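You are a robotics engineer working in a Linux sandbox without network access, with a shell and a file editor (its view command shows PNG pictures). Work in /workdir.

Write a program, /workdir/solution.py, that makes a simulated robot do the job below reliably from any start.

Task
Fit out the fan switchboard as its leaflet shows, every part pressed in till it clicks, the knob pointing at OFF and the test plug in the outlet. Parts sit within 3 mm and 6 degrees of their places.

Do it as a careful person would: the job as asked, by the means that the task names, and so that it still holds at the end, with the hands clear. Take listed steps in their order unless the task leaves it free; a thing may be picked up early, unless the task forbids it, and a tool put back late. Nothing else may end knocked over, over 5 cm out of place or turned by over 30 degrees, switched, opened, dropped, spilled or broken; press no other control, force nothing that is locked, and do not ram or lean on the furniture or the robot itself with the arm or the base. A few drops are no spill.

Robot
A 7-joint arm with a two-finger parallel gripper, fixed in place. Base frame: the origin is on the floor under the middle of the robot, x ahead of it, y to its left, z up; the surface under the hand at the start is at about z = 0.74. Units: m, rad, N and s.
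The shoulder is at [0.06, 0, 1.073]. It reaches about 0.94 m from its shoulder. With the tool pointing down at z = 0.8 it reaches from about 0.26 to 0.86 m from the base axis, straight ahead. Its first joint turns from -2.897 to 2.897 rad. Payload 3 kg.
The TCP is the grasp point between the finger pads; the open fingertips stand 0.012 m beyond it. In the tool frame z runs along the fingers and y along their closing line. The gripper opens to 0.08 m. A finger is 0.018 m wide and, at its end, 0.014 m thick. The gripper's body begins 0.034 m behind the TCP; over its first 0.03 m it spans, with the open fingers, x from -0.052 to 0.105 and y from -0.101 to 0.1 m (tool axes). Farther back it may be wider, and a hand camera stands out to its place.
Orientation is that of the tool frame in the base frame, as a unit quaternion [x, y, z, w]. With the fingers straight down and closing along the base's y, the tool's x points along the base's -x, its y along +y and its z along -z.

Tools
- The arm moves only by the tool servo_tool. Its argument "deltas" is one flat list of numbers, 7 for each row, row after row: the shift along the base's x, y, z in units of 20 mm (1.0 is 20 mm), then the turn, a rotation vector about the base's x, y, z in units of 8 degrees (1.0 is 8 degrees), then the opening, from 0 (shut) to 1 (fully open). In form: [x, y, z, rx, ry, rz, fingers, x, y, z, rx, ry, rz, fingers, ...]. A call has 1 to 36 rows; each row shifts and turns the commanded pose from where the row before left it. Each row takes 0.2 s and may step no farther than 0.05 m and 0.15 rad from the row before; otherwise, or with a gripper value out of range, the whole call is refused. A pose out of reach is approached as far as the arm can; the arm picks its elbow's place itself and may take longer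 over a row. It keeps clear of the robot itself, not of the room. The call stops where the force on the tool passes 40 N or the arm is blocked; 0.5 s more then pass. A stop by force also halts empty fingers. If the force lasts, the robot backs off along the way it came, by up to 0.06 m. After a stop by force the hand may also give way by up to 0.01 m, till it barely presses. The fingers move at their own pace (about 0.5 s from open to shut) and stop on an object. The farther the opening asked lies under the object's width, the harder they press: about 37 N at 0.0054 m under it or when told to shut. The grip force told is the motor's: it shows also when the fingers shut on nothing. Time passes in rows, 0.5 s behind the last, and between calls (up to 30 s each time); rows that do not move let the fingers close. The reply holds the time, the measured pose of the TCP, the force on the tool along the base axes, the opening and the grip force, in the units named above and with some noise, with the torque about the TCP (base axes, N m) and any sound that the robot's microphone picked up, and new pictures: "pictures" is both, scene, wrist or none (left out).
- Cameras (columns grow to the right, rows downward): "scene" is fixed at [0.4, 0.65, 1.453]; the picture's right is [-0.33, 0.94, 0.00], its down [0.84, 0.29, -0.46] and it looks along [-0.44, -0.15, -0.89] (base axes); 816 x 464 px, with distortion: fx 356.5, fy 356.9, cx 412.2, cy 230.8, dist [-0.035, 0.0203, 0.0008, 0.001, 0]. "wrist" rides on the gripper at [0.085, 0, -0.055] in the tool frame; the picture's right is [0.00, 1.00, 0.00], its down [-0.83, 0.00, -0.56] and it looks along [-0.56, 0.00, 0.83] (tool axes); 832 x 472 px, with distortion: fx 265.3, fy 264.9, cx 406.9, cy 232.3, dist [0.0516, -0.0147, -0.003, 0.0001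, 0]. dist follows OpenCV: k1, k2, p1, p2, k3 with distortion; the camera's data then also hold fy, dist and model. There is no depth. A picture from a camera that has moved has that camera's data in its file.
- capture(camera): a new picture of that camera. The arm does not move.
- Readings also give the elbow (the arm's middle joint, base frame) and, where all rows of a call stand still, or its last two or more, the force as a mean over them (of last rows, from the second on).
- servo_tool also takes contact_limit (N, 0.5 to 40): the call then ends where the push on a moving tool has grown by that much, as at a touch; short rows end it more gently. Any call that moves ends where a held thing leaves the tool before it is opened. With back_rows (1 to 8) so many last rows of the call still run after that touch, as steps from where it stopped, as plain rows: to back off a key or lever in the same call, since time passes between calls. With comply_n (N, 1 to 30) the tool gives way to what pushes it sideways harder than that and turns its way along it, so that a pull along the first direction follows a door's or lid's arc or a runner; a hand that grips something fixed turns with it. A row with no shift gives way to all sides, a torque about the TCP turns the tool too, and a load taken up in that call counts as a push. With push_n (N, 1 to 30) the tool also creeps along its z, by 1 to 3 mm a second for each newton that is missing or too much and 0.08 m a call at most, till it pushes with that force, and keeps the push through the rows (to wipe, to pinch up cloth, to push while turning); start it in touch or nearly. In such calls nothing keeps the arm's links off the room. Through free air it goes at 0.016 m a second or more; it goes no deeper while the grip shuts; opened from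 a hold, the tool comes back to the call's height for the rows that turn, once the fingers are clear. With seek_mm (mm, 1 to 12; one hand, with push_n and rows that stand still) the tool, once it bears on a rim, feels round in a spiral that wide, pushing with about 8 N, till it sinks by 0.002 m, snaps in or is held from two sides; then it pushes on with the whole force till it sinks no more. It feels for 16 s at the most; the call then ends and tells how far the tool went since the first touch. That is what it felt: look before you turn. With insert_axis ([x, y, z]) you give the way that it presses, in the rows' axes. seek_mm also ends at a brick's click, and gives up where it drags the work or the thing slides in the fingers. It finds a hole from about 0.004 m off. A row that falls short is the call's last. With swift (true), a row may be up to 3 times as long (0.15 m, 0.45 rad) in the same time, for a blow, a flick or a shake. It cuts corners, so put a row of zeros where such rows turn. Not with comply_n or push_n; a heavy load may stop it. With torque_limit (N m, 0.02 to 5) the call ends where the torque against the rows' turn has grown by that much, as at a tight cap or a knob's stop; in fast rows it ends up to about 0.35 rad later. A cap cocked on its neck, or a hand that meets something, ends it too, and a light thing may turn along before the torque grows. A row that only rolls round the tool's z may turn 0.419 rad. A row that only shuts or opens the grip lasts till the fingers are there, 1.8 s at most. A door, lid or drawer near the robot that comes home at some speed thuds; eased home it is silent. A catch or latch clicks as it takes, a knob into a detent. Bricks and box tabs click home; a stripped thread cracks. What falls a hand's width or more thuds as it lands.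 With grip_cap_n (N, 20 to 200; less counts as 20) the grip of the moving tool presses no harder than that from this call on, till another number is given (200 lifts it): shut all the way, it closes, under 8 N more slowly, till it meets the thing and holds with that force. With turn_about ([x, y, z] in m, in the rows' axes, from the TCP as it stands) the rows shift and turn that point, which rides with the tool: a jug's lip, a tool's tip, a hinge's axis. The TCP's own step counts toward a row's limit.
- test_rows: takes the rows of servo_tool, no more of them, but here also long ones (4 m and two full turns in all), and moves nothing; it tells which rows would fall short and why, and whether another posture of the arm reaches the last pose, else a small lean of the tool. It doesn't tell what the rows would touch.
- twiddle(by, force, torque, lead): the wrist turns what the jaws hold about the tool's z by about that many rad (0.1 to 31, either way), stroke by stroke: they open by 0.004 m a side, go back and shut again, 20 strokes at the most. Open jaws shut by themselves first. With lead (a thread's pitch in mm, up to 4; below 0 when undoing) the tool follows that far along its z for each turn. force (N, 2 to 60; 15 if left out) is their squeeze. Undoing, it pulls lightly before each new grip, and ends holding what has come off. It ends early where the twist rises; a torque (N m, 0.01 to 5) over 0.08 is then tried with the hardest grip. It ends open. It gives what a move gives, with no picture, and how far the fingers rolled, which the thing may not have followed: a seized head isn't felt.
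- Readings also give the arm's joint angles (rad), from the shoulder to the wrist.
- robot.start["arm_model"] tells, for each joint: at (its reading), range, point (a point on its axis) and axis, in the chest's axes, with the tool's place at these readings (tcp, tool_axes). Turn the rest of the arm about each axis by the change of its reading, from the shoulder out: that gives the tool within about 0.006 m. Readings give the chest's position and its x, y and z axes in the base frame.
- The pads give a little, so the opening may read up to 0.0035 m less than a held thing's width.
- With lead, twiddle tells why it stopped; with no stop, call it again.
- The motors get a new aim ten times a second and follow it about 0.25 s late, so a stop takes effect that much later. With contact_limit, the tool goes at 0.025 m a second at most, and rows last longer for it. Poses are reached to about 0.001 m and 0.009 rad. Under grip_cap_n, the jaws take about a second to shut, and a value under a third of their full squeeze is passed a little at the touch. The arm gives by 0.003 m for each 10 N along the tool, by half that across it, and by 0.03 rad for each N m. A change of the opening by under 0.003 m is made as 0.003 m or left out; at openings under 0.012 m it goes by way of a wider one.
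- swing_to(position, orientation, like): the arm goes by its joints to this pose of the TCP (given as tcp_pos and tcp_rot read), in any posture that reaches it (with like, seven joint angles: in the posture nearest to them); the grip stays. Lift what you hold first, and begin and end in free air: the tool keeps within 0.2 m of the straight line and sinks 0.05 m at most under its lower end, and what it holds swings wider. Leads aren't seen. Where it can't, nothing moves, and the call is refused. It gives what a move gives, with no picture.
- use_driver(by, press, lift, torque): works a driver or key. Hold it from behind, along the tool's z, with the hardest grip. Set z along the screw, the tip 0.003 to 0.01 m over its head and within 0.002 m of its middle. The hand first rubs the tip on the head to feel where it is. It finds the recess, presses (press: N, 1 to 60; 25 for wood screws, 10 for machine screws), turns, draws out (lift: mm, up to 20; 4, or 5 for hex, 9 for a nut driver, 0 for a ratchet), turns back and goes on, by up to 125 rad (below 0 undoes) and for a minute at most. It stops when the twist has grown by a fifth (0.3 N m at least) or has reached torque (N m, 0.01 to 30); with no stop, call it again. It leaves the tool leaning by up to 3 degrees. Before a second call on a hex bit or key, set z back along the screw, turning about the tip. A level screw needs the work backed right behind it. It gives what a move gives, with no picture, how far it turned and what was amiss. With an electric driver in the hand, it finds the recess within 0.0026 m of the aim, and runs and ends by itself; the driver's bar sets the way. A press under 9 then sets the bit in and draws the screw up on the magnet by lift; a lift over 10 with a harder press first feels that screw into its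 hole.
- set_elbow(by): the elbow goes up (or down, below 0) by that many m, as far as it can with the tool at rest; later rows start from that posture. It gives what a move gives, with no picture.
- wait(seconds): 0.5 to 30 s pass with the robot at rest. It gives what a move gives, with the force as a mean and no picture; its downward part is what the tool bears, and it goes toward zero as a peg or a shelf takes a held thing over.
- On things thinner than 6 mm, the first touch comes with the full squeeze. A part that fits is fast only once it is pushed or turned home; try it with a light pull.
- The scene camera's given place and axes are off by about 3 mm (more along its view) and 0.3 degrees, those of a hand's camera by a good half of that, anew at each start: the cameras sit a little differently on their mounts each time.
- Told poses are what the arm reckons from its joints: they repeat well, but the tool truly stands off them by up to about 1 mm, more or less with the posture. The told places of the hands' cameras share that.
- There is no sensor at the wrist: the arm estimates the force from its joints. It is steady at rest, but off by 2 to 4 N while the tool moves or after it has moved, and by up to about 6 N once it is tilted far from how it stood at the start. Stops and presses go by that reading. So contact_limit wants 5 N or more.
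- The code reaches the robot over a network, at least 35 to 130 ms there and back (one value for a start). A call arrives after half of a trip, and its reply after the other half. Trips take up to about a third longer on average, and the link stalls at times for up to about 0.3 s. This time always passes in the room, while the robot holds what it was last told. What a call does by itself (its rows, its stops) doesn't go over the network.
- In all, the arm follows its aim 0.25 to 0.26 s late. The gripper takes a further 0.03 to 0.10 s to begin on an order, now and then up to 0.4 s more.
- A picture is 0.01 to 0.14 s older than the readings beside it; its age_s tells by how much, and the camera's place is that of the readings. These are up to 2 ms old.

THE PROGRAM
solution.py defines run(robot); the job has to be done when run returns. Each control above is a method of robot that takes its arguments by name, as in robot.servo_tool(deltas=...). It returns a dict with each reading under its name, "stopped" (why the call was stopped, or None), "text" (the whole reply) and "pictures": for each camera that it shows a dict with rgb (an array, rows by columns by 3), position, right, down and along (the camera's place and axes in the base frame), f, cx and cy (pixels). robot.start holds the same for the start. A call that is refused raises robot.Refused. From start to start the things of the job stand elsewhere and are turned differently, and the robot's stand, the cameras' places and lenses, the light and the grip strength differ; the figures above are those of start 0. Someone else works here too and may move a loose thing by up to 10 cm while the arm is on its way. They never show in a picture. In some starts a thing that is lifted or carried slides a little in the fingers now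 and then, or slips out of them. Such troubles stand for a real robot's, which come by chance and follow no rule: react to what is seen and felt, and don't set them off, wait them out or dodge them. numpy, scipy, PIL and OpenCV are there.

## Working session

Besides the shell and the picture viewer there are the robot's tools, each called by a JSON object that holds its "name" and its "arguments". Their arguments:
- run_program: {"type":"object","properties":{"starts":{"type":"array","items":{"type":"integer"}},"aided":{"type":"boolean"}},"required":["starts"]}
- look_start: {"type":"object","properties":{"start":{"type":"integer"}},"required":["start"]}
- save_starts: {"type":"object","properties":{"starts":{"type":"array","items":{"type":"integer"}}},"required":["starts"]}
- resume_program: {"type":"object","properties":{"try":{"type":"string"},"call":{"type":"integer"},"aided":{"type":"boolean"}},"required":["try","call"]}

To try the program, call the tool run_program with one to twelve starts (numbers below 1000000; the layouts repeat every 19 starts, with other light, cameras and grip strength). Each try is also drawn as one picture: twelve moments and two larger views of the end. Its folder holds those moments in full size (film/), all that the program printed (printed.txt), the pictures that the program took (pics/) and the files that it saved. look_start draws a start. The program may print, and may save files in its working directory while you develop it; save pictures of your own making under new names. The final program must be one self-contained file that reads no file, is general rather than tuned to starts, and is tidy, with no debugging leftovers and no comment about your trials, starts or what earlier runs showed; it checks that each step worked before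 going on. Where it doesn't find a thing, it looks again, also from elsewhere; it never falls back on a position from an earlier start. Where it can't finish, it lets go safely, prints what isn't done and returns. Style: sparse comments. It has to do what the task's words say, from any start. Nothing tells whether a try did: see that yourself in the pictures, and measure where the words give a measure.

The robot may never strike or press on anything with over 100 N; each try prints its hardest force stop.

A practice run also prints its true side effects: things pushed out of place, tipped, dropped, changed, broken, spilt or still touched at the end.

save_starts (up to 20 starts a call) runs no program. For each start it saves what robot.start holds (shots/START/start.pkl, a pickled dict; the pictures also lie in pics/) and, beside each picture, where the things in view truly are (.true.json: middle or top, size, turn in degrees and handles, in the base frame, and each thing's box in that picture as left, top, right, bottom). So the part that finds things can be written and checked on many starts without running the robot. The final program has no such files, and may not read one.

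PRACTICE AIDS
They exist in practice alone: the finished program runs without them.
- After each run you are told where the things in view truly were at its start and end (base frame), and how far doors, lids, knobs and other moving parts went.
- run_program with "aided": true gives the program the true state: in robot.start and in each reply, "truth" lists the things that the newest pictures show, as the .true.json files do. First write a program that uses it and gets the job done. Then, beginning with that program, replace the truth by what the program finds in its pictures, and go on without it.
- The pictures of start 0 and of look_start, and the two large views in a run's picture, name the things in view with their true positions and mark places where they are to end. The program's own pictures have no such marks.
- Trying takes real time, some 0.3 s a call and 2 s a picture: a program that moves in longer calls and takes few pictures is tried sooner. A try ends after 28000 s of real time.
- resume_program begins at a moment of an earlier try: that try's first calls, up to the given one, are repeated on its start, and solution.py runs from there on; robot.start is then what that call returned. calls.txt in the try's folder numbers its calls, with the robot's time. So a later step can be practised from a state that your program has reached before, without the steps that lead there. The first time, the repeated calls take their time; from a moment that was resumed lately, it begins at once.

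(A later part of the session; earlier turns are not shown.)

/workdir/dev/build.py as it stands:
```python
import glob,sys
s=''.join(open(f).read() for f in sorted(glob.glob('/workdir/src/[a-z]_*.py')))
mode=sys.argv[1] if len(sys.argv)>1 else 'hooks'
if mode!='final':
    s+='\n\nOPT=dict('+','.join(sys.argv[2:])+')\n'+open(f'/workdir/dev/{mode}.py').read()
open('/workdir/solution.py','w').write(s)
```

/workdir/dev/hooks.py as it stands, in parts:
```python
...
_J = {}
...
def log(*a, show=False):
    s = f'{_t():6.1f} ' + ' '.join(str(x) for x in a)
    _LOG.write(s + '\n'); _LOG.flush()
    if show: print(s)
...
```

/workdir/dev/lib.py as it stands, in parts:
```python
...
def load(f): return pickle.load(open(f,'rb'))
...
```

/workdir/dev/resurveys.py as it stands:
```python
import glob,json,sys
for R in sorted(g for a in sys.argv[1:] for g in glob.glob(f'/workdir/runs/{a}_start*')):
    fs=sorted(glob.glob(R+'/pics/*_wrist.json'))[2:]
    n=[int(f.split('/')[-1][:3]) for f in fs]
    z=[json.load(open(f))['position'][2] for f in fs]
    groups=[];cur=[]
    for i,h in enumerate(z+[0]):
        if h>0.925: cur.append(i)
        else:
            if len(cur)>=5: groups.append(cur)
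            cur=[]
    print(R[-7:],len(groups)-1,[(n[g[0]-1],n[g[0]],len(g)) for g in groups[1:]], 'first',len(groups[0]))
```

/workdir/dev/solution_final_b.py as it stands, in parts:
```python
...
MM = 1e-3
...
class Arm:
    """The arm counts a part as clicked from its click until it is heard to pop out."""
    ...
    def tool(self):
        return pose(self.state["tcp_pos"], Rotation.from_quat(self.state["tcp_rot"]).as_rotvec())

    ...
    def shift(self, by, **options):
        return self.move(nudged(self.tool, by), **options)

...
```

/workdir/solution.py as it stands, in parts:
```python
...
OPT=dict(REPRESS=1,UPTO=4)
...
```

{"name": "run_program", "arguments": {"starts": [139,71,54], "aided": true}}

```text
start 139: the program ran to its end; ended at 213 s after 100 calls; force stops 0; side effects: none; picture: runs/046_start139/film.png
truly, at the start (base frame, m): black fuse module middle [0.163, 0.317, 0.758], turned 137.0 degrees; red lamp module middle [0.485, 0.499, 0.755], turned 81.0 degrees; white switch module middle [0.228, 0.297, 0.756], turned -5.0 degrees; grey regulator module middle [0.282, 0.25, 0.759], turned -175.0 degrees; white switch module middle [0.142, 0.404, 0.756], turned 57.0 degrees; white outlet module middle [0.042, 0.5, 0.754], turned 125.0 degrees; cover frame middle [0.347, 0.597, 0.745], turned -34.0 degrees; speed knob middle [0.19, 0.673, 0.749], turned -73.0 degrees; orange test plug middle [0.396, 0.375, 0.761], turned 143.0 degrees; red t-shirt middle [0.509, 0.215, 0.757], its own corners (two of the hem, then the upper outer ends) [[0.619, 0.241, 0.757], [0.474, 0.302, 0.753], [0.348, 0.128, 0.761], [0.444, 0.095, 0.784]], the middle of its top edge [0.504, 0.154, 0.741], 36% lying open; switchboard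 leaflet middle [0.48, 0.75, 0.873], turned -46.0 degrees
truly, at the end (base frame, m): black fuse module middle [0.192, 0.537, 0.78], turned -45.0 degrees; red lamp module middle [0.208, 0.521, 0.777], turned 135.0 degrees; white switch module middle [0.224, 0.505, 0.778], turned -45.0 degrees; grey regulator module middle [0.282, 0.25, 0.759], turned -175.0 degrees; white switch module middle [0.272, 0.457, 0.778], turned 135.0 degrees; white outlet module middle [0.042, 0.5, 0.754], turned 125.0 degrees; cover frame middle [0.347, 0.597, 0.745], turned -34.0 degrees; speed knob middle [0.19, 0.673, 0.749], turned -73.0 degrees; switchboard leaflet middle [0.48, 0.75, 0.873], turned -46.0 degrees; yellow scrap tray middle [-0.028, 0.658, 0.752], turned -45.0 degrees; cracked impeller middle [0.09, 0.787, 0.756], turned -45.0 degrees
 158.8 REPRESS lamp force stops 0 true z 0.778 -> 0.777 seen 0.9 -> 0.0
Not fitted: regulator, outlet, cover frame, knob, test plug.
 213.0 end {'calls': 100, 'views': 23}

start 71: the program ran to its end; ended at 198 s after 107 calls; force stops 0; side effects: none; picture: runs/046_start71/film.png
truly, at the start (base frame, m): black fuse module middle [0.057, 0.459, 0.758], turned -97.0 degrees; red lamp module middle [0.174, 0.355, 0.755], turned 45.0 degrees; white switch module middle [0.158, 0.427, 0.756], turned 158.0 degrees; grey regulator module middle [0.382, 0.414, 0.759], turned 77.0 degrees; white switch module middle [0.244, 0.344, 0.756], turned 41.0 degrees; white outlet module middle [-0.007, 0.511, 0.754], turned 137.0 degrees; cover frame middle [0.289, 0.692, 0.745], turned -52.0 degrees; speed knob middle [0.102, 0.725, 0.749], turned -5.0 degrees; orange test plug middle [0.433, 0.559, 0.761],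 turned 50.0 degrees; red t-shirt middle [0.474, 0.25, 0.757], its own corners (two of the hem, then the upper outer ends) [[0.583, 0.277, 0.757], [0.439, 0.338, 0.753], [0.312, 0.164, 0.761], [0.408, 0.13, 0.784]], the middle of its top edge [0.469, 0.189, 0.741], 36% lying open; switchboard leaflet middle [0.465, 0.771, 0.873], turned -46.0 degrees
truly, at the end (base frame, m): black fuse module middle [0.157, 0.572, 0.781], turned -45.0 degrees; red lamp module middle [0.173, 0.556, 0.777], turned 135.0 degrees; white switch module middle [0.236, 0.493, 0.778], turned 135.0 degrees; white switch module middle [0.189, 0.54, 0.778], turned 135.0 degrees; white outlet module middle [-0.007, 0.511, 0.754], turned 137.0 degrees; cover frame middle [0.289, 0.692, 0.745], turned -52.0 degrees; speed knob middle [0.102, 0.725, 0.749], turned -5.0 degrees; orange test plug middle [0.433, 0.559, 0.761], turned 50.0 degrees; switchboard leaflet middle [0.465, 0.771, 0.873], turned -46.0 degrees; red t-shirt middle [0.474, 0.25, 0.757], its own corners (two of the hem, then the upper outer ends) [[0.583, 0.277, 0.757], [0.439, 0.338, 0.753], [0.312, 0.164, 0.761], [0.408, 0.13, 0.784]], the middle of its top edge [0.469, 0.189, 0.741], 36% lying open; yellow scrap tray middle [-0.063, 0.693, 0.752], turned -45.0 degrees; cracked impeller middle [0.055, 0.822, 0.756], turned -45.0 degrees
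 124.3 REPRESS lamp force stops 0 true z 0.777 -> 0.777 seen 1.3 -> 0.8
 161.0 REPRESS first switch force stops 0 true z 0.778 -> 0.778 seen 1.3 -> 0.9
 195.1 REPRESS second switch force stops 0 true z 0.778 -> 0.778 seen 0.9 -> 0.7
Not fitted: regulator, outlet, cover frame, knob, test plug.
 197.9 end {'calls': 107, 'views': 23}

start 54: the program ran to its end; ended at 174 s after 78 calls; force stops 0; side effects: none; picture: runs/046_start54/film.png
truly, at the start (base frame, m): black fuse module middle [0.393, 0.387, 0.758], turned 165.0 degrees; red lamp module middle [0.203, 0.369, 0.755], turned 98.0 degrees; white switch module middle [0.173, 0.706, 0.756], turned -114.0 degrees; grey regulator module middle [0.282, 0.273, 0.759], turned 169.0 degrees; white switch module middle [0.098, 0.51, 0.756], turned -55.0 degrees; white outlet module middle [0.063, 0.567, 0.754], turned -142.0 degrees; cover frame middle [0.364, 0.623, 0.745], turned -42.0 degrees; speed knob middle [0.159, 0.428, 0.749], turned -101.0 degrees; orange test plug middle [0.448, 0.432, 0.761], turned -102.0 degrees; red t-shirt middle [0.545, 0.25, 0.757], its own corners (two of the hem, then the upper outer ends) [[0.654, 0.277, 0.757], [0.51, 0.338, 0.753], [0.383, 0.164, 0.761], [0.479, 0.13, 0.784]], the middle of its top edge [0.54, 0.189, 0.741], 36% lying open; switchboard leaflet middle [0.473, 0.761, 0.873], turned -45.0 degrees
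truly, at the end (base frame, m): black fuse module middle [0.227, 0.572, 0.78], turned 135.0 degrees; red lamp module middle [0.243, 0.556, 0.778], turned 135.0 degrees; white switch module middle [0.259, 0.54, 0.778], turned -45.0 degrees; grey regulator module middle [0.282, 0.273, 0.759], turned 169.0 degrees; white switch module middle [0.307, 0.492, 0.778], turned -45.0 degrees; white outlet module middle [0.063, 0.567, 0.754], turned -142.0 degrees; cover frame middle [0.364, 0.623, 0.745], turned -42.0 degrees; speed knob middle [0.159, 0.428, 0.749], turned -101.0 degrees; orange test plug middle [0.448, 0.432, 0.761], turned -102.0 degrees; switchboard leaflet middle [0.473, 0.761, 0.873], turned -45.0 degrees; red t-shirt middle [0.545, 0.25, 0.757], its own corners (two of the hem, then the upper outer ends) [[0.654, 0.277, 0.757], [0.51, 0.338, 0.753], [0.383, 0.164, 0.761], [0.479, 0.13, 0.784]], the middle of its top edge [0.54, 0.189, 0.741], 36% lying open; yellow scrap tray middle [0.007, 0.693, 0.752], turned -45.0 degrees; cracked impeller middle [0.126, 0.822, 0.756], turned -45.0 degrees
Not fitted: regulator, outlet, cover frame, knob, test plug.
 173.9 end {'calls': 78, 'views': 20}
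```

```bash
cd /workdir && cat >> dev/hooks.py <<'E'
if OPT.get('LIFT'):
    _puc = Arm.push_until_click; _lifts = [2.5, 3.5, 4.5, 3.0]
    def _p4(self):
        _puc(self)
        if self.clicked and _J['job'].held:
            z = self.tool[2, 3]; self.shift(Z * _lifts.pop(0) * MM); _hard.append(1)
            log('LIFTED', f'{(self.tool[2, 3] - z) * 1000:.1f} mm, force {self.push:.1f}', 'clicked', self.clicked, show=True)
    Arm.push_until_click = _p4
E
python3 dev/build.py hooks REPRESS=1 UPTO=4 LIFT=1
```

```text
(no output)
```

{"name": "run_program", "arguments": {"starts": [54], "aided": true}}

```text
start 54: the program ran to its end; ended at 362 s after 178 calls; force stops 0; side effects: none; picture: runs/047_start54/film.png
truly, at the start (base frame, m): black fuse module middle [0.393, 0.387, 0.758], turned 165.0 degrees; red lamp module middle [0.203, 0.369, 0.755], turned 98.0 degrees; white switch module middle [0.173, 0.706, 0.756], turned -114.0 degrees; grey regulator module middle [0.282, 0.273, 0.759], turned 169.0 degrees; white switch module middle [0.098, 0.51, 0.756], turned -55.0 degrees; white outlet module middle [0.063, 0.567, 0.754], turned -142.0 degrees; cover frame middle [0.364, 0.623, 0.745], turned -42.0 degrees; speed knob middle [0.159, 0.428, 0.749], turned -101.0 degrees; orange test plug middle [0.448, 0.432, 0.761], turned -102.0 degrees; red t-shirt middle [0.545, 0.25, 0.757], its own corners (two of the hem, then the upper outer ends) [[0.654, 0.277, 0.757], [0.51, 0.338, 0.753], [0.383, 0.164, 0.761], [0.479, 0.13, 0.784]], the middle of its top edge [0.54, 0.189, 0.741], 36% lying open; switchboard leaflet middle [0.473, 0.761, 0.873], turned -45.0 degrees
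truly, at the end (base frame, m): black fuse module middle [0.227, 0.572, 0.78], turned 135.0 degrees; red lamp module middle [0.243, 0.556, 0.777], turned 135.0 degrees; white switch module middle [0.259, 0.54, 0.778], turned -45.0 degrees; grey regulator module middle [0.282, 0.273, 0.759], turned 169.0 degrees; white switch module middle [0.307, 0.492, 0.778], turned 135.0 degrees; white outlet module middle [0.063, 0.567, 0.754], turned -142.0 degrees; cover frame middle [0.364, 0.623, 0.745], turned -42.0 degrees; speed knob middle [0.159, 0.428, 0.749], turned -101.0 degrees; orange test plug middle [0.448, 0.432, 0.761], turned -102.0 degrees; switchboard leaflet middle [0.473, 0.761, 0.873], turned -45.0 degrees; red t-shirt middle [0.545, 0.25, 0.757], its own corners (two of the hem, then the upper outer ends) [[0.654, 0.277, 0.757], [0.51, 0.338, 0.753], [0.383, 0.164, 0.761], [0.479, 0.13, 0.784]], the middle of its top edge [0.54, 0.189, 0.741], 36% lying open; yellow scrap tray middle [0.007, 0.693, 0.752], turned -45.0 degrees; cracked impeller middle [0.126, 0.822, 0.756], turned -45.0 degrees
  84.6 LIFTED 0.0 mm, force -5.0 clicked True
  97.7 TROUBLE the fuse has clicked but is not seen in its place
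 180.8 LIFTED 0.0 mm, force -5.5 clicked True
 195.4 REPRESS lamp force stops 1 true z 0.778 -> 0.777 seen 1.2 -> 0.6
 217.7 LIFTED 0.0 mm, force -7.4 clicked True
 231.4 REPRESS first switch force stops 1 true z 0.778 -> 0.778 seen 0.7 -> 0.6
 235.7 TROUBLE the second switch is not where it was
 343.4 LIFTED 0.1 mm, force -9.0 clicked True
 358.5 REPRESS second switch force stops 1 true z 0.778 -> 0.778 seen 0.4 -> 0.1
Not fitted: regulator, outlet, cover frame, knob, test plug.
 361.9 end {'calls': 178, 'views': 41}
```

```bash
cd /workdir && python3 dev/build.py final && cmp solution.py dev/solution_final_b.py && cmp solution.py runs/045_start139/solution.py && echo "final restored"
```

```text
final restored
```

{"name": "run_program", "arguments": {"starts": [148,149,150,152,153,154,155,156,157,158,159,160]}}

```text
start 148: the program ran to its end; ended at 791 s after 340 calls; force stops 0; side effects: none; picture: runs/048_start148/film.png
truly, at the start (base frame, m): black fuse module middle [0.39, 0.001, 0.758], turned 35.0 degrees; red lamp module middle [0.556, -0.055, 0.755], turned -65.0 degrees; white switch module middle [0.353, 0.172, 0.756], turned 117.0 degrees; grey regulator module middle [0.489, -0.088, 0.759], turned -6.0 degrees; white switch module middle [0.637, 0.34, 0.756], turned -36.0 degrees; white outlet module middle [0.374, 0.287, 0.754], turned 9.0 degrees; cover frame middle [0.674, 0.171, 0.745], turned -92.0 degrees; speed knob middle [0.59, 0.278, 0.749], turned -176.0 degrees; orange test plug middle [0.621, -0.046, 0.763], turned 94.0 degrees; red t-shirt middle [0.512, -0.258, 0.757], its own corners (two of the hem, then the upper outer ends) [[0.608, -0.317, 0.757], [0.549, -0.172, 0.753], [0.337, -0.205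, 0.761], [0.381, -0.297, 0.784]], the middle of its top edge [0.465, -0.298, 0.741], 36% lying open
truly, at the end (base frame, m): black fuse module middle [0.515, 0.194, 0.78], turned -90.0 degrees; red lamp module middle [0.515, 0.171, 0.778], turned -91.0 degrees; white switch module middle [0.515, 0.081, 0.778], turned 90.0 degrees; grey regulator module middle [0.515, 0.115, 0.782], turned -90.0 degrees; white switch module middle [0.515, 0.149, 0.778], turned -90.0 degrees; white outlet module middle [0.515, 0.047, 0.777], turned -89.0 degrees; cover frame middle [0.515, 0.115, 0.785], turned -90.0 degrees; speed knob middle [0.515, 0.115, 0.8], turned -89.0 degrees; orange test plug middle [0.516, 0.048, 0.796], turned -89.0 degrees; red t-shirt middle [0.512, -0.258, 0.757], its own corners (two of the hem, then the upper outer ends) [[0.608, -0.317, 0.757], [0.549, -0.172, 0.753], [0.337, -0.205, 0.761], [0.381, -0.297, 0.784]], the middle of its top edge [0.465, -0.298, 0.741], 36% lying open; switchboard leaflet middle [0.863, 0.121, 0.873], turned -86.0 degrees; yellow scrap tray middle [0.445, 0.435, 0.752], turned -90.0 degrees
All parts have clicked home.

start 149: the program ran to its end; ended at 411 s after 181 calls; force stops 0; side effects: none; picture: runs/048_start149/film.png
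truly, at the start (base frame, m): black fuse module middle [0.393, 0.387, 0.758], turned 165.0 degrees; red lamp module middle [0.203, 0.369, 0.755], turned 98.0 degrees; white switch module middle [0.173, 0.706, 0.756], turned -114.0 degrees; grey regulator module middle [0.282, 0.273, 0.759], turned 169.0 degrees; white switch module middle [0.098, 0.51, 0.756], turned -55.0 degrees; white outlet module middle [0.063, 0.567, 0.754], turned -142.0 degrees; cover frame middle [0.364, 0.623, 0.745], turned -42.0 degrees; speed knob middle [0.159, 0.428, 0.749], turned -101.0 degrees; orange test plug middle [0.448, 0.432, 0.761], turned -102.0 degrees; yellow scrap tray middle [0.007, 0.693, 0.752], turned -45.0 degrees; cracked impeller middle [0.126, 0.822, 0.756], turned -45.0 degrees; white grille middle [-0.124, 0.81, 0.822], turned -45.0 degrees; red spinner nut middle [-0.124, 0.81, 0.815], turned -45.0 degrees; switchboard leaflet middle [0.473, 0.761, 0.873], turned -45.0 degrees
truly, at the end (base frame, m): black fuse module middle [0.227, 0.572, 0.78], turned 135.0 degrees; red lamp module middle [0.243, 0.556, 0.778], turned 135.0 degrees; white switch module middle [0.259, 0.54, 0.778], turned -45.0 degrees; grey regulator module middle [0.283, 0.516, 0.782], turned -45.0 degrees; white switch module middle [0.307, 0.492, 0.778], turned -45.0 degrees; white outlet module middle [0.331, 0.468, 0.777], turned -46.0 degrees; cover frame middle [0.283, 0.516, 0.785], turned 135.0 degrees; speed knob middle [0.283, 0.516, 0.8], turned -46.0 degrees; orange test plug middle [0.331, 0.469, 0.796], turned -46.0 degrees; switchboard leaflet middle [0.473, 0.761, 0.873], turned -45.0 degrees; yellow scrap tray middle [0.007, 0.693, 0.752], turned -45.0 degrees
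All parts have clicked home.

start 150: the program ran to its end; ended at 761 s after 313 calls; force stops 0; side effects: none; picture: runs/048_start150/film.png
truly, at the start (base frame, m): black fuse module middle [0.144, 0.458, 0.758], turned -50.0 degrees; red lamp module middle [0.5, 0.497, 0.755], turned -99.0 degrees; white switch module middle [0.187, 0.337, 0.756], turned -73.0 degrees; grey regulator module middle [0.426, 0.462, 0.759], turned -148.0 degrees; white switch module middle [0.036, 0.617, 0.756], turned -141.0 degrees; white outlet module middle [0.074, 0.669, 0.754], turned -132.0 degrees; cover frame middle [0.276, 0.65, 0.745], turned -40.0 degrees; speed knob middle [0.065, 0.476, 0.749], turned 8.0 degrees; orange test plug middle [0.441, 0.571, 0.761], turned 141.0 degrees; yellow scrap tray middle [-0.064, 0.693, 0.752], turned -45.0 degrees
truly, at the end (base frame, m): black fuse module middle [0.157, 0.572, 0.78], turned 135.0 degrees; red lamp module middle [0.172, 0.556, 0.778], turned -46.0 degrees; white switch module middle [0.236, 0.492, 0.778], turned -45.0 degrees; grey regulator module middle [0.212, 0.516, 0.782], turned -45.0 degrees; white switch module middle [0.188, 0.54, 0.778], turned -45.0 degrees; white outlet module middle [0.26, 0.468, 0.777], turned -45.0 degrees; cover frame middle [0.212, 0.516, 0.785], turned -45.0 degrees; speed knob middle [0.212, 0.516, 0.8], turned -46.0 degrees; orange test plug middle [0.261, 0.469, 0.796], turned -45.0 degrees; red t-shirt middle [0.474, 0.25, 0.757], its own corners (two of the hem, then the upper outer ends) [[0.583, 0.277, 0.757], [0.439, 0.338, 0.753], [0.312, 0.164, 0.761], [0.408, 0.13, 0.784]], the middle of its top edge [0.469, 0.189, 0.741], 36%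 lying open; switchboard leaflet middle [0.42, 0.789, 0.873], turned -46.0 degrees; yellow scrap tray middle [-0.064, 0.693, 0.752], turned -45.0 degrees
All parts have clicked home.

start 152: the program ran to its end; ended at 592 s after 239 calls; force stops 0; side effects: none; picture: runs/048_start152/film.png
truly, at the start (base frame, m): black fuse module middle [0.301, 0.614, 0.758], turned 48.0 degrees; red lamp module middle [0.411, 0.535, 0.755], turned 127.0 degrees; white switch module middle [0.177, 0.364, 0.756], turned -118.0 degrees; grey regulator module middle [0.351, 0.345, 0.759], turned -158.0 degrees; white switch module middle [0.35, 0.273, 0.756], turned 125.0 degrees; white outlet module middle [0.273, 0.346, 0.754], turned -86.0 degrees; cover frame middle [0.102, 0.578, 0.745], turned 18.0 degrees; speed knob middle [0.061, 0.318, 0.749], turned 138.0 degrees; orange test plug middle [0.413, 0.664, 0.756], turned 14.0 degrees; switchboard leaflet middle [0.207, 0.783, 0.873], turned 0.0 degrees; red t-shirt middle [0.608, 0.462, 0.757], its own corners (two of the hem, then the upper outer ends) [[0.667, 0.558, 0.757], [0.522, 0.499, 0.753], [0.555, 0.287, 0.761], [0.647, 0.331, 0.784]], the middle of its top edge [0.648, 0.415, 0.741], 36% lying open; yellow scrap tray middle [-0.085, 0.395, 0.752], turned 0.0 degrees
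truly, at the end (base frame, m): black fuse module middle [0.156, 0.465, 0.78], turned 0.0 degrees; red lamp module middle [0.179, 0.465, 0.778], turned -179.0 degrees; white switch module middle [0.269, 0.465, 0.778], turned 0.0 degrees; grey regulator module middle [0.235, 0.465, 0.782], turned 0.0 degrees; white switch module middle [0.201, 0.465, 0.779], turned -180.0 degrees; white outlet module middle [0.302, 0.465, 0.777], turned 0.0 degrees; cover frame middle [0.235, 0.465, 0.785], turned 0.0 degrees; speed knob middle [0.235, 0.465, 0.8], turned 0.0 degrees; orange test plug middle [0.303, 0.466, 0.796], turned 0.0 degrees; switchboard leaflet middle [0.207, 0.783, 0.873], turned 0.0 degrees; red t-shirt middle [0.608, 0.462, 0.757], its own corners (two of the hem, then the upper outer ends) [[0.667, 0.558, 0.757], [0.522, 0.499, 0.753], [0.555, 0.287, 0.761], [0.647, 0.331, 0.784]], the middle of its top edge [0.648, 0.415, 0.741], 36% lying open; yellow scrap tray middle [-0.085, 0.395, 0.752], turned 0.0 degrees
All parts have clicked home.

start 153: the program ran to its end; ended at 409 s after 178 calls; force stops 0; side effects: none; picture: runs/048_start153/film.png
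truly, at the start (base frame, m): black fuse module middle [0.543, -0.028, 0.758], turned -163.0 degrees; red lamp module middle [0.455, -0.335, 0.755], turned -34.0 degrees; white switch module middle [0.281, -0.217, 0.756], turned 87.0 degrees; grey regulator module middle [0.366, -0.108, 0.759], turned -3.0 degrees; white switch module middle [0.253, -0.279, 0.756], turned 123.0 degrees; white outlet module middle [0.478, 0.041, 0.754], turned -139.0 degrees; cover frame middle [0.63, -0.219, 0.745], turned -108.0 degrees; speed knob middle [0.459, -0.071, 0.749], turned 158.0 degrees; orange test plug middle [0.403, -0.43, 0.761], turned -4.0 degrees; red t-shirt middle [0.18, -0.474, 0.757], its own corners (two of the hem, then the upper outer ends) [[0.206, -0.583, 0.757], [0.267, -0.439, 0.753], [0.093, -0.312, 0.761], [0.06, -0.408, 0.784]], the middle of its top edge [0.119, -0.469, 0.741], 36% lying open; orange t-shirt middle [-0.088, -0.667, 0.756], its own corners (two of the hem, then the upper outer ends) [[-0.149, -0.761, 0.742], [-0.107, -0.688, 0.749], [-0.146, -0.613, 0.741], [-0.113, -0.687, 0.741]], the middle of its top edge [0.075, -0.586, 0.753], 34% lying open
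truly, at the end (base frame, m): black fuse module middle [0.501, -0.156, 0.78], turned -135.0 degrees; red lamp module middle [0.485, -0.172, 0.778], turned 45.0 degrees; white switch module middle [0.422, -0.236, 0.778], turned 45.0 degrees; grey regulator module middle [0.446, -0.212, 0.782], turned -135.0 degrees; white switch module middle [0.47, -0.188, 0.778], turned -135.0 degrees; white outlet module middle [0.398, -0.26, 0.777], turned -135.0 degrees; cover frame middle [0.446, -0.212, 0.785], turned 45.0 degrees; speed knob middle [0.446, -0.212, 0.8], turned -133.0 degrees; orange test plug middle [0.399, -0.26, 0.796], turned -135.0 degrees; red t-shirt middle [0.18, -0.474, 0.757], its own corners (two of the hem, then the upper outer ends) [[0.206, -0.583, 0.757], [0.267, -0.439, 0.753], [0.093, -0.312, 0.761], [0.06, -0.408, 0.784]], the middle of its top edge [0.119, -0.469, 0.741], 36% lying open; switchboard leaflet middle [0.712, -0.445, 0.873], turned -136.0 degrees; yellow scrap tray middle [0.622, 0.064, 0.752], turned -135.0 degrees
All parts have clicked home.

start 154: the program ran to its end; ended at 639 s after 253 calls; force stops 0; side effects: none; picture: runs/048_start154/film.png
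truly, at the start (base frame, m): black fuse module middle [0.134, 0.399, 0.758], turned 179.0 degrees; red lamp module middle [0.232, 0.351, 0.755], turned -108.0 degrees; white switch module middle [0.085, 0.508, 0.756], turned -138.0 degrees; grey regulator module middle [0.299, 0.292, 0.759], turned -104.0 degrees; white switch module middle [0.373, 0.356, 0.756], turned -4.0 degrees; white outlet module middle [0.002, 0.535, 0.754], turned -139.0 degrees; cover frame middle [0.292, 0.614, 0.745], turned -43.0 degrees; speed knob middle [0.123, 0.652, 0.749], turned -43.0 degrees; orange test plug middle [0.447, 0.532, 0.761], turned -43.0 degrees; red t-shirt middle [0.509, 0.215, 0.757], its own corners (two of the hem, then the upper outer ends) [[0.619, 0.241, 0.757], [0.474, 0.302, 0.753], [0.348, 0.128, 0.761], [0.444, 0.095, 0.784]], the middle of its top edge [0.504, 0.154, 0.741], 36% lying open; switchboard leaflet middle [0.474, 0.734, 0.873], turned -49.0 degrees
truly, at the end (base frame, m): black fuse module middle [0.192, 0.537, 0.78], turned 135.0 degrees; red lamp module middle [0.208, 0.521, 0.777], turned -45.0 degrees; white switch module middle [0.272, 0.457, 0.778], turned -45.0 degrees; grey regulator module middle [0.248, 0.481, 0.782], turned -45.0 degrees; white switch module middle [0.224, 0.505, 0.778], turned 135.0 degrees; white outlet module middle [0.295, 0.433, 0.777], turned -45.0 degrees; cover frame middle [0.248, 0.481, 0.785], turned 135.0 degrees; speed knob middle [0.248, 0.481, 0.8], turned -44.0 degrees; orange test plug middle [0.296, 0.434, 0.796], turned -45.0 degrees; switchboard leaflet middle [0.474, 0.734, 0.873], turned -49.0 degrees; yellow scrap tray middle [-0.028, 0.658, 0.752], turned -45.0 degrees
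All parts have clicked home.

start 155: the program ran to its end; ended at 428 s after 187 calls; force stops 0; side effects: none; picture: runs/048_start155/film.png
truly, at the start (base frame, m): black fuse module middle [0.373, -0.394, 0.758], turned 2.0 degrees; red lamp module middle [0.265, -0.278, 0.755], turned -60.0 degrees; white switch module middle [0.347, -0.298, 0.756], turned -146.0 degrees; grey regulator module middle [0.432, -0.447, 0.759], turned 6.0 degrees; white switch module middle [0.44, -0.162, 0.756], turned -140.0 degrees; white outlet module middle [0.548, -0.109, 0.754], turned -18.0 degrees; cover frame middle [0.641, -0.334, 0.745], turned -133.0 degrees; speed knob middle [0.732, -0.368, 0.749], turned -47.0 degrees; orange test plug middle [0.549, -0.485, 0.763], turned -4.0 degrees; yellow scrap tray middle [0.693, -0.007, 0.752], turned -135.0 degrees; white grille middle [0.81, 0.124, 0.822], turned -135.0 degrees; red spinner nut middle [0.81, 0.124, 0.815], turned -135.0 degrees
truly, at the end (base frame, m): black fuse module middle [0.572, -0.227, 0.78], turned 45.0 degrees; red lamp module middle [0.556, -0.243, 0.778], turned 45.0 degrees; white switch module middle [0.54, -0.259, 0.778], turned -135.0 degrees; grey regulator module middle [0.516, -0.283, 0.782], turned -135.0 degrees; white switch module middle [0.492, -0.307, 0.778], turned -135.0 degrees; white outlet module middle [0.469, -0.33, 0.777], turned -135.0 degrees; cover frame middle [0.516, -0.283, 0.785], turned -135.0 degrees; speed knob middle [0.516, -0.283, 0.8], turned -136.0 degrees; orange test plug middle [0.469, -0.331, 0.796], turned -135.0 degrees; red t-shirt middle [0.25, -0.545, 0.757], its own corners (two of the hem, then the upper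 outer ends) [[0.277, -0.654, 0.757], [0.338, -0.509, 0.753], [0.164, -0.383, 0.761], [0.131, -0.479, 0.784]], the middle of its top edge [0.189, -0.54, 0.741], 36% lying open; switchboard leaflet middle [0.754, -0.541, 0.873], turned -135.0 degrees; yellow scrap tray middle [0.693, -0.007, 0.752], turned -135.0 degrees
All parts have clicked home.

start 156: the program ran to its end; ended at 474 s after 213 calls; force stops 0; side effects: none; picture: runs/048_start156/film.png
truly, at the start (base frame, m): black fuse module middle [0.107, 0.603, 0.758], turned -138.0 degrees; red lamp module middle [0.425, 0.408, 0.755], turned 178.0 degrees; white switch module middle [0.053, 0.448, 0.756], turned -124.0 degrees; grey regulator module middle [0.353, 0.285, 0.759], turned 123.0 degrees; white switch module middle [0.038, 0.556, 0.756], turned 102.0 degrees; white outlet module middle [0.123, 0.39, 0.754], turned 85.0 degrees; cover frame middle [0.302, 0.657, 0.745], turned -43.0 degrees; speed knob middle [0.075, 0.52, 0.749], turned -45.0 degrees; orange test plug middle [0.459, 0.531, 0.761], turned -76.0 degrees; red t-shirt middle [0.509, 0.215, 0.757], its own corners (two of the hem, then the upper outer ends) [[0.619, 0.241, 0.757], [0.474, 0.302, 0.753], [0.348, 0.128, 0.761], [0.444, 0.095, 0.784]], the middle of its top edge [0.504, 0.154, 0.741], 36% lying open
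truly, at the end (base frame, m): black fuse module middle [0.192, 0.537, 0.78], turned -45.0 degrees; red lamp module middle [0.208, 0.521, 0.778], turned -45.0 degrees; white switch module middle [0.271, 0.457, 0.778], turned 135.0 degrees; grey regulator module middle [0.248, 0.481, 0.782], turned -45.0 degrees; white switch module middle [0.224, 0.505, 0.778], turned 135.0 degrees; white outlet module middle [0.295, 0.433, 0.777], turned -45.0 degrees; cover frame middle [0.248, 0.481, 0.785], turned -45.0 degrees; speed knob middle [0.248, 0.481, 0.8], turned -45.0 degrees; orange test plug middle [0.296, 0.434, 0.796], turned -45.0 degrees; red t-shirt middle [0.509, 0.215, 0.757], its own corners (two of the hem, then the upper outer ends) [[0.619, 0.241, 0.757], [0.474, 0.302, 0.753], [0.348, 0.128, 0.761], [0.444, 0.095, 0.784]], the middle of its top edge [0.504, 0.154, 0.741], 36% lying open; switchboard leaflet middle [0.46, 0.763, 0.873], turned -41.0 degrees; yellow scrap tray middle [-0.028, 0.658, 0.752], turned -45.0 degrees
All parts have clicked home.

start 157: the program ran to its end; ended at 447 s after 203 calls; force stops 1, the hardest at 40 N; side effects: none; picture: runs/048_start157/film.png
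truly, at the start (base frame, m): black fuse module middle [0.53, 0.095, 0.758], turned -22.0 degrees; red lamp module middle [0.529, 0.325, 0.755], turned -2.0 degrees; white switch module middle [0.495, 0.177, 0.756], turned 127.0 degrees; grey regulator module middle [0.628, -0.012, 0.759], turned 82.0 degrees; white switch module middle [0.481, 0.351, 0.756], turned 158.0 degrees; white outlet module middle [0.726, 0.373, 0.754], turned -47.0 degrees; cover frame middle [0.764, 0.183, 0.745], turned -88.0 degrees; speed knob middle [0.481, 0.258, 0.749], turned 68.0 degrees; orange test plug middle [0.786, 0.013, 0.762], turned 165.0 degrees; red t-shirt middle [0.612, -0.208, 0.757], its own corners (two of the hem, then the upper outer ends) [[0.708, -0.267, 0.757], [0.649, -0.122, 0.753], [0.437, -0.155, 0.761], [0.481, -0.247, 0.784]], the middle of its top edge [0.565, -0.248, 0.741], 36% lying open
truly, at the end (base frame, m): black fuse module middle [0.615, 0.244, 0.781], turned 90.0 degrees; red lamp module middle [0.615, 0.221, 0.778], turned 90.0 degrees; white switch module middle [0.615, 0.199, 0.778], turned 90.0 degrees; grey regulator module middle [0.615, 0.165, 0.782], turned -90.0 degrees; white switch module middle [0.615, 0.131, 0.778], turned 90.0 degrees; white outlet module middle [0.615, 0.097, 0.777], turned -90.0 degrees; cover frame middle [0.615, 0.165, 0.785], turned 90.0 degrees; speed knob middle [0.615, 0.165, 0.8], turned -90.0 degrees; orange test plug middle [0.616, 0.098, 0.796], turned -90.0 degrees; switchboard leaflet middle [0.943, 0.159, 0.873], turned -93.0 degrees; red t-shirt middle [0.612, -0.208, 0.757], its own corners (two of the hem, then the upper outer ends) [[0.708, -0.267, 0.757], [0.649, -0.122, 0.753],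 [0.437, -0.155, 0.761], [0.481, -0.247, 0.784]], the middle of its top edge [0.565, -0.248, 0.741], 36% lying open; yellow scrap tray middle [0.545, 0.485, 0.752], turned -90.0 degrees
All parts have clicked home.

start 158: the program ran to its end; ended at 458 s after 200 calls; force stops 0; side effects: none; picture: runs/048_start158/film.png
truly, at the start (base frame, m): black fuse module middle [0.163, 0.317, 0.758], turned 137.0 degrees; red lamp module middle [0.485, 0.499, 0.755], turned 81.0 degrees; white switch module middle [0.228, 0.297, 0.756], turned -5.0 degrees; grey regulator module middle [0.282, 0.25, 0.759], turned -175.0 degrees; white switch module middle [0.142, 0.404, 0.756], turned 57.0 degrees; white outlet module middle [0.042, 0.5, 0.754], turned 125.0 degrees; cover frame middle [0.347, 0.597, 0.745], turned -34.0 degrees; speed knob middle [0.19, 0.673, 0.749], turned -73.0 degrees; orange test plug middle [0.396, 0.375, 0.761], turned 143.0 degrees; red t-shirt middle [0.509, 0.215, 0.757], its own corners (two of the hem, then the upper outer ends) [[0.619, 0.241, 0.757], [0.474, 0.302, 0.753], [0.348, 0.128, 0.761], [0.444, 0.095, 0.784]], the middle of its top edge [0.504, 0.154, 0.741], 36% lying open; switchboard leaflet middle [0.48, 0.75, 0.873], turned -46.0 degrees
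truly, at the end (base frame, m): black fuse module middle [0.192, 0.537, 0.781], turned -45.0 degrees; red lamp module middle [0.208, 0.521, 0.778], turned 135.0 degrees; white switch module middle [0.224, 0.505, 0.778], turned -45.0 degrees; grey regulator module middle [0.248, 0.481, 0.782], turned -45.0 degrees; white switch module middle [0.272, 0.457, 0.778], turned 135.0 degrees; white outlet module middle [0.295, 0.433, 0.777], turned -45.0 degrees; cover frame middle [0.248, 0.481, 0.785], turned 135.0 degrees; speed knob middle [0.248, 0.481, 0.8], turned -44.0 degrees; orange test plug middle [0.296, 0.434, 0.796], turned -45.0 degrees; red t-shirt middle [0.509, 0.215, 0.757], its own corners (two of the hem, then the upper outer ends) [[0.619, 0.241, 0.757], [0.474, 0.302, 0.753], [0.348, 0.128, 0.761], [0.444, 0.095, 0.784]], the middle of its top edge [0.504, 0.154, 0.741], 36% lying open; switchboard leaflet middle [0.48, 0.75, 0.873], turned -46.0 degrees; yellow scrap tray middle [-0.028, 0.658, 0.752], turned -45.0 degrees
All parts have clicked home.

start 159: the program ran to its end; ended at 478 s after 213 calls; force stops 1, the hardest at 40 N; side effects: none; picture: runs/048_start159/film.png
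truly, at the start (base frame, m): black fuse module middle [0.479, 0.341, 0.758], turned -164.0 degrees; red lamp module middle [0.275, 0.381, 0.755], turned 43.0 degrees; white switch module middle [0.344, 0.353, 0.756], turned -53.0 degrees; grey regulator module middle [0.439, 0.23, 0.759], turned -103.0 degrees; white switch module middle [0.39, 0.289, 0.756], turned -25.0 degrees; white outlet module middle [0.198, 0.477, 0.754], turned -118.0 degrees; cover frame middle [0.412, 0.654, 0.745], turned -50.0 degrees; speed knob middle [0.278, 0.629, 0.749], turned -135.0 degrees; orange test plug middle [0.589, 0.513, 0.763], turned 104.0 degrees; yellow scrap tray middle [0.113, 0.658, 0.752], turned -45.0 degrees; white grille middle [-0.018, 0.774, 0.822], turned -45.0 degrees; red spinner nut middle [-0.018, 0.774, 0.815], turned -45.0 degrees; cracked impeller middle [0.232, 0.787, 0.756], turned -45.0 degrees
truly, at the end (base frame, m): black fuse module middle [0.334, 0.537, 0.78], turned -45.0 degrees; red lamp module middle [0.349, 0.521, 0.778], turned 135.0 degrees; white switch module middle [0.365, 0.505, 0.778], turned -45.0 degrees; grey regulator module middle [0.389, 0.481, 0.782], turned -45.0 degrees; white switch module middle [0.413, 0.457, 0.778], turned -45.0 degrees; white outlet module middle [0.437, 0.433, 0.777], turned -45.0 degrees; cover frame middle [0.389, 0.481, 0.785], turned 135.0 degrees; speed knob middle [0.389, 0.481, 0.8], turned -45.0 degrees; orange test plug middle [0.437, 0.434, 0.796], turned -45.0 degrees; switchboard leaflet middle [0.603, 0.733, 0.873], turned -41.0 degrees; red t-shirt middle [0.651, 0.215, 0.757], its own corners (two of the hem, then the upper outer ends) [[0.76, 0.241, 0.757], [0.616, 0.302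, 0.753], [0.489, 0.128, 0.761], [0.585, 0.095, 0.784]], the middle of its top edge [0.646, 0.154, 0.741], 36% lying open; yellow scrap tray middle [0.113, 0.658, 0.752], turned -45.0 degrees
All parts have clicked home.

start 160: the program ran to its end; ended at 388 s after 182 calls; force stops 0; side effects: none; picture: runs/048_start160/film.png
truly, at the start (base frame, m): black fuse module middle [0.426, 0.271, 0.758], turned 26.0 degrees; red lamp module middle [0.419, 0.122, 0.755], turned 81.0 degrees; white switch module middle [0.394, 0.191, 0.756], turned 128.0 degrees; grey regulator module middle [0.598, 0.051, 0.759], turned -114.0 degrees; white switch module middle [0.393, 0.434, 0.756], turned -61.0 degrees; white outlet module middle [0.446, 0.361, 0.754], turned 112.0 degrees; cover frame middle [0.712, 0.307, 0.745], turned -97.0 degrees; speed knob middle [0.529, 0.41, 0.749], turned 84.0 degrees; orange test plug middle [0.724, 0.1, 0.763], turned 59.0 degrees; yellow scrap tray middle [0.495, 0.535, 0.752], turned -90.0 degrees
truly, at the end (base frame, m): black fuse module middle [0.565, 0.294, 0.78], turned 90.0 degrees; red lamp module middle [0.565, 0.271, 0.778], turned 90.0 degrees; white switch module middle [0.565, 0.181, 0.778], turned 90.0 degrees; grey regulator module middle [0.565, 0.215, 0.782], turned -90.0 degrees; white switch module middle [0.565, 0.249, 0.778], turned -90.0 degrees; white outlet module middle [0.565, 0.147, 0.777], turned -90.0 degrees; cover frame middle [0.565, 0.215, 0.785], turned 90.0 degrees; speed knob middle [0.565, 0.215, 0.8], turned -90.0 degrees; orange test plug middle [0.566, 0.148, 0.796], turned -90.0 degrees; red t-shirt middle [0.562, -0.158, 0.757], its own corners (two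 of the hem, then the upper outer ends) [[0.658, -0.217, 0.757], [0.599, -0.072, 0.753], [0.387, -0.105, 0.761], [0.431, -0.197, 0.784]], the middle of its top edge [0.515, -0.198, 0.741], 36% lying open; switchboard leaflet middle [0.911, 0.223, 0.873], turned -87.0 degrees; yellow scrap tray middle [0.495, 0.535, 0.752], turned -90.0 degrees
All parts have clicked home.
```

```bash
cd /workdir && cmp solution.py runs/048_start160/solution.py && echo "solution.py is the file last run"; python3 dev/resurveys.py 048; python3 - <<'E'
import glob,json,cv2,numpy as np
pairs=[]
for R in sorted(glob.glob('/workdir/runs/04[58]_start*')):
    fs=sorted(glob.glob(R+'/pics/*_wrist.json'))[2:]
    z=[json.load(open(f))['position'][2] for f in fs]
    groups=[];cur=[]
    for i,h in enumerate(z+[0]):
        if h>0.925: cur.append(i)
        else:
            if len(cur)>=5: groups.append(cur)
            cur=[]
    for g in groups[1:]:
        ims=[]
        for i in (g[0]-1,g[0]):
            im=cv2.resize(cv2.imread(fs[i][:-4]+'png')[:440,106:726],(248,176),interpolation=cv2.INTER_AREA)
            cv2.putText(im,R[-3:]+':'+fs[i].split('/')[-1][:3],(3,15),0,0.5,(0,255,255),2); ims.append(im)
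        pairs.append(np.hstack(ims+[np.zeros((176,6,3),np.uint8)]))
print(len(pairs))
while len(pairs)%4: pairs.append(0*pairs[0])
cv2.imwrite('/workdir/v/mres.png',np.vstack([np.hstack(pairs[i:i+4]) for i in range(0,len(pairs),4)]))
E
```

```text
solution.py is the file last run
tart148 3 [(32, 42, 7), (82, 94, 11), (183, 192, 11)] first 7
tart149 1 [(99, 103, 7)] first 7
tart150 2 [(202, 209, 7), (244, 252, 7)] first 7
tart152 1 [(219, 226, 7)] first 7
tart153 0 [] first 7
tart154 1 [(181, 188, 7)] first 7
tart155 1 [(66, 71, 7)] first 7
tart156 1 [(96, 105, 7)] first 7
tart157 1 [(32, 38, 7)] first 7
tart158 1 [(65, 71, 7)] first 7
tart159 1 [(98, 103, 7)] first 7
tart160 0 [] first 7
26
```

View /workdir/v/mres.png

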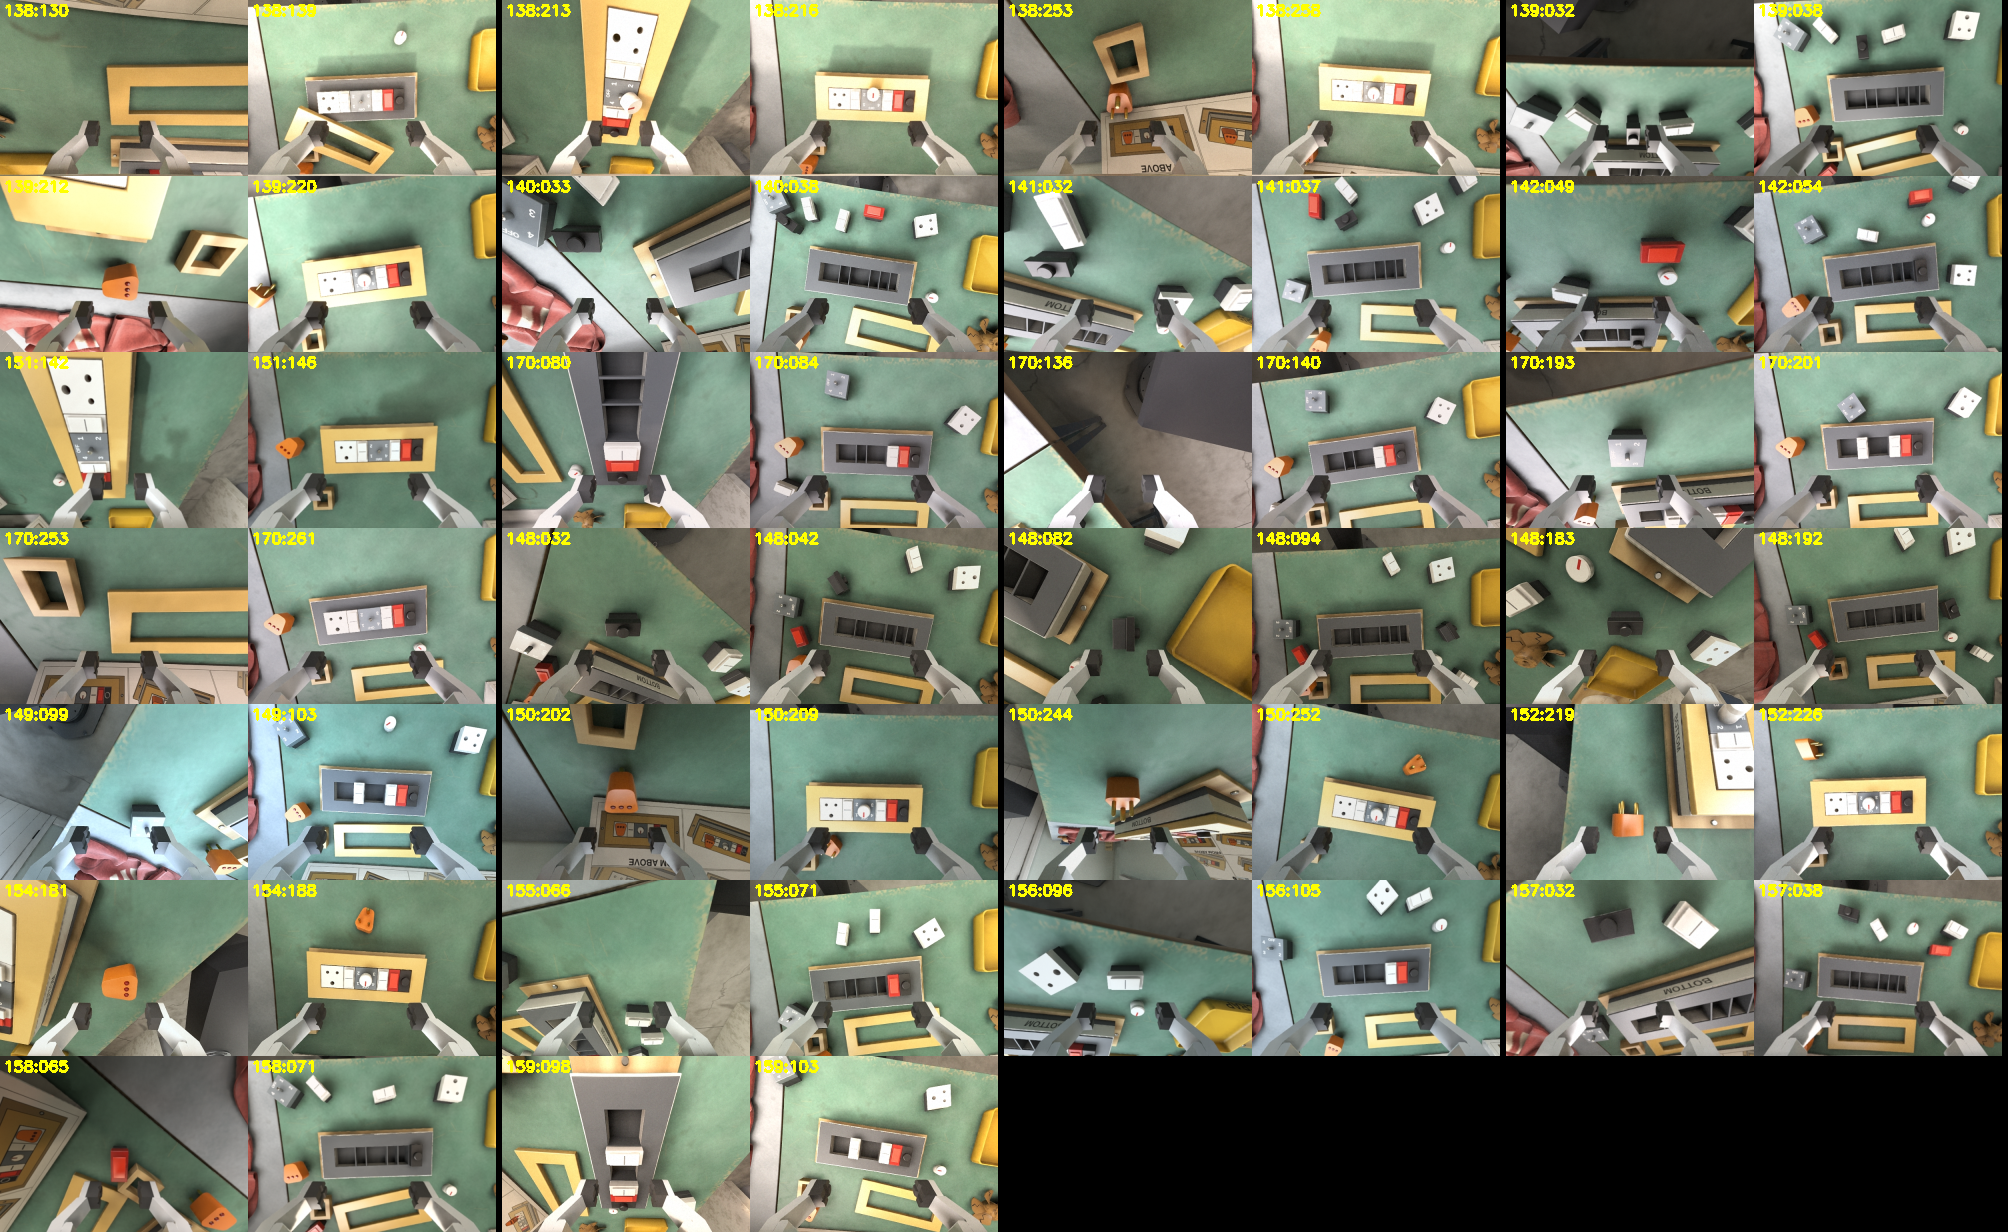

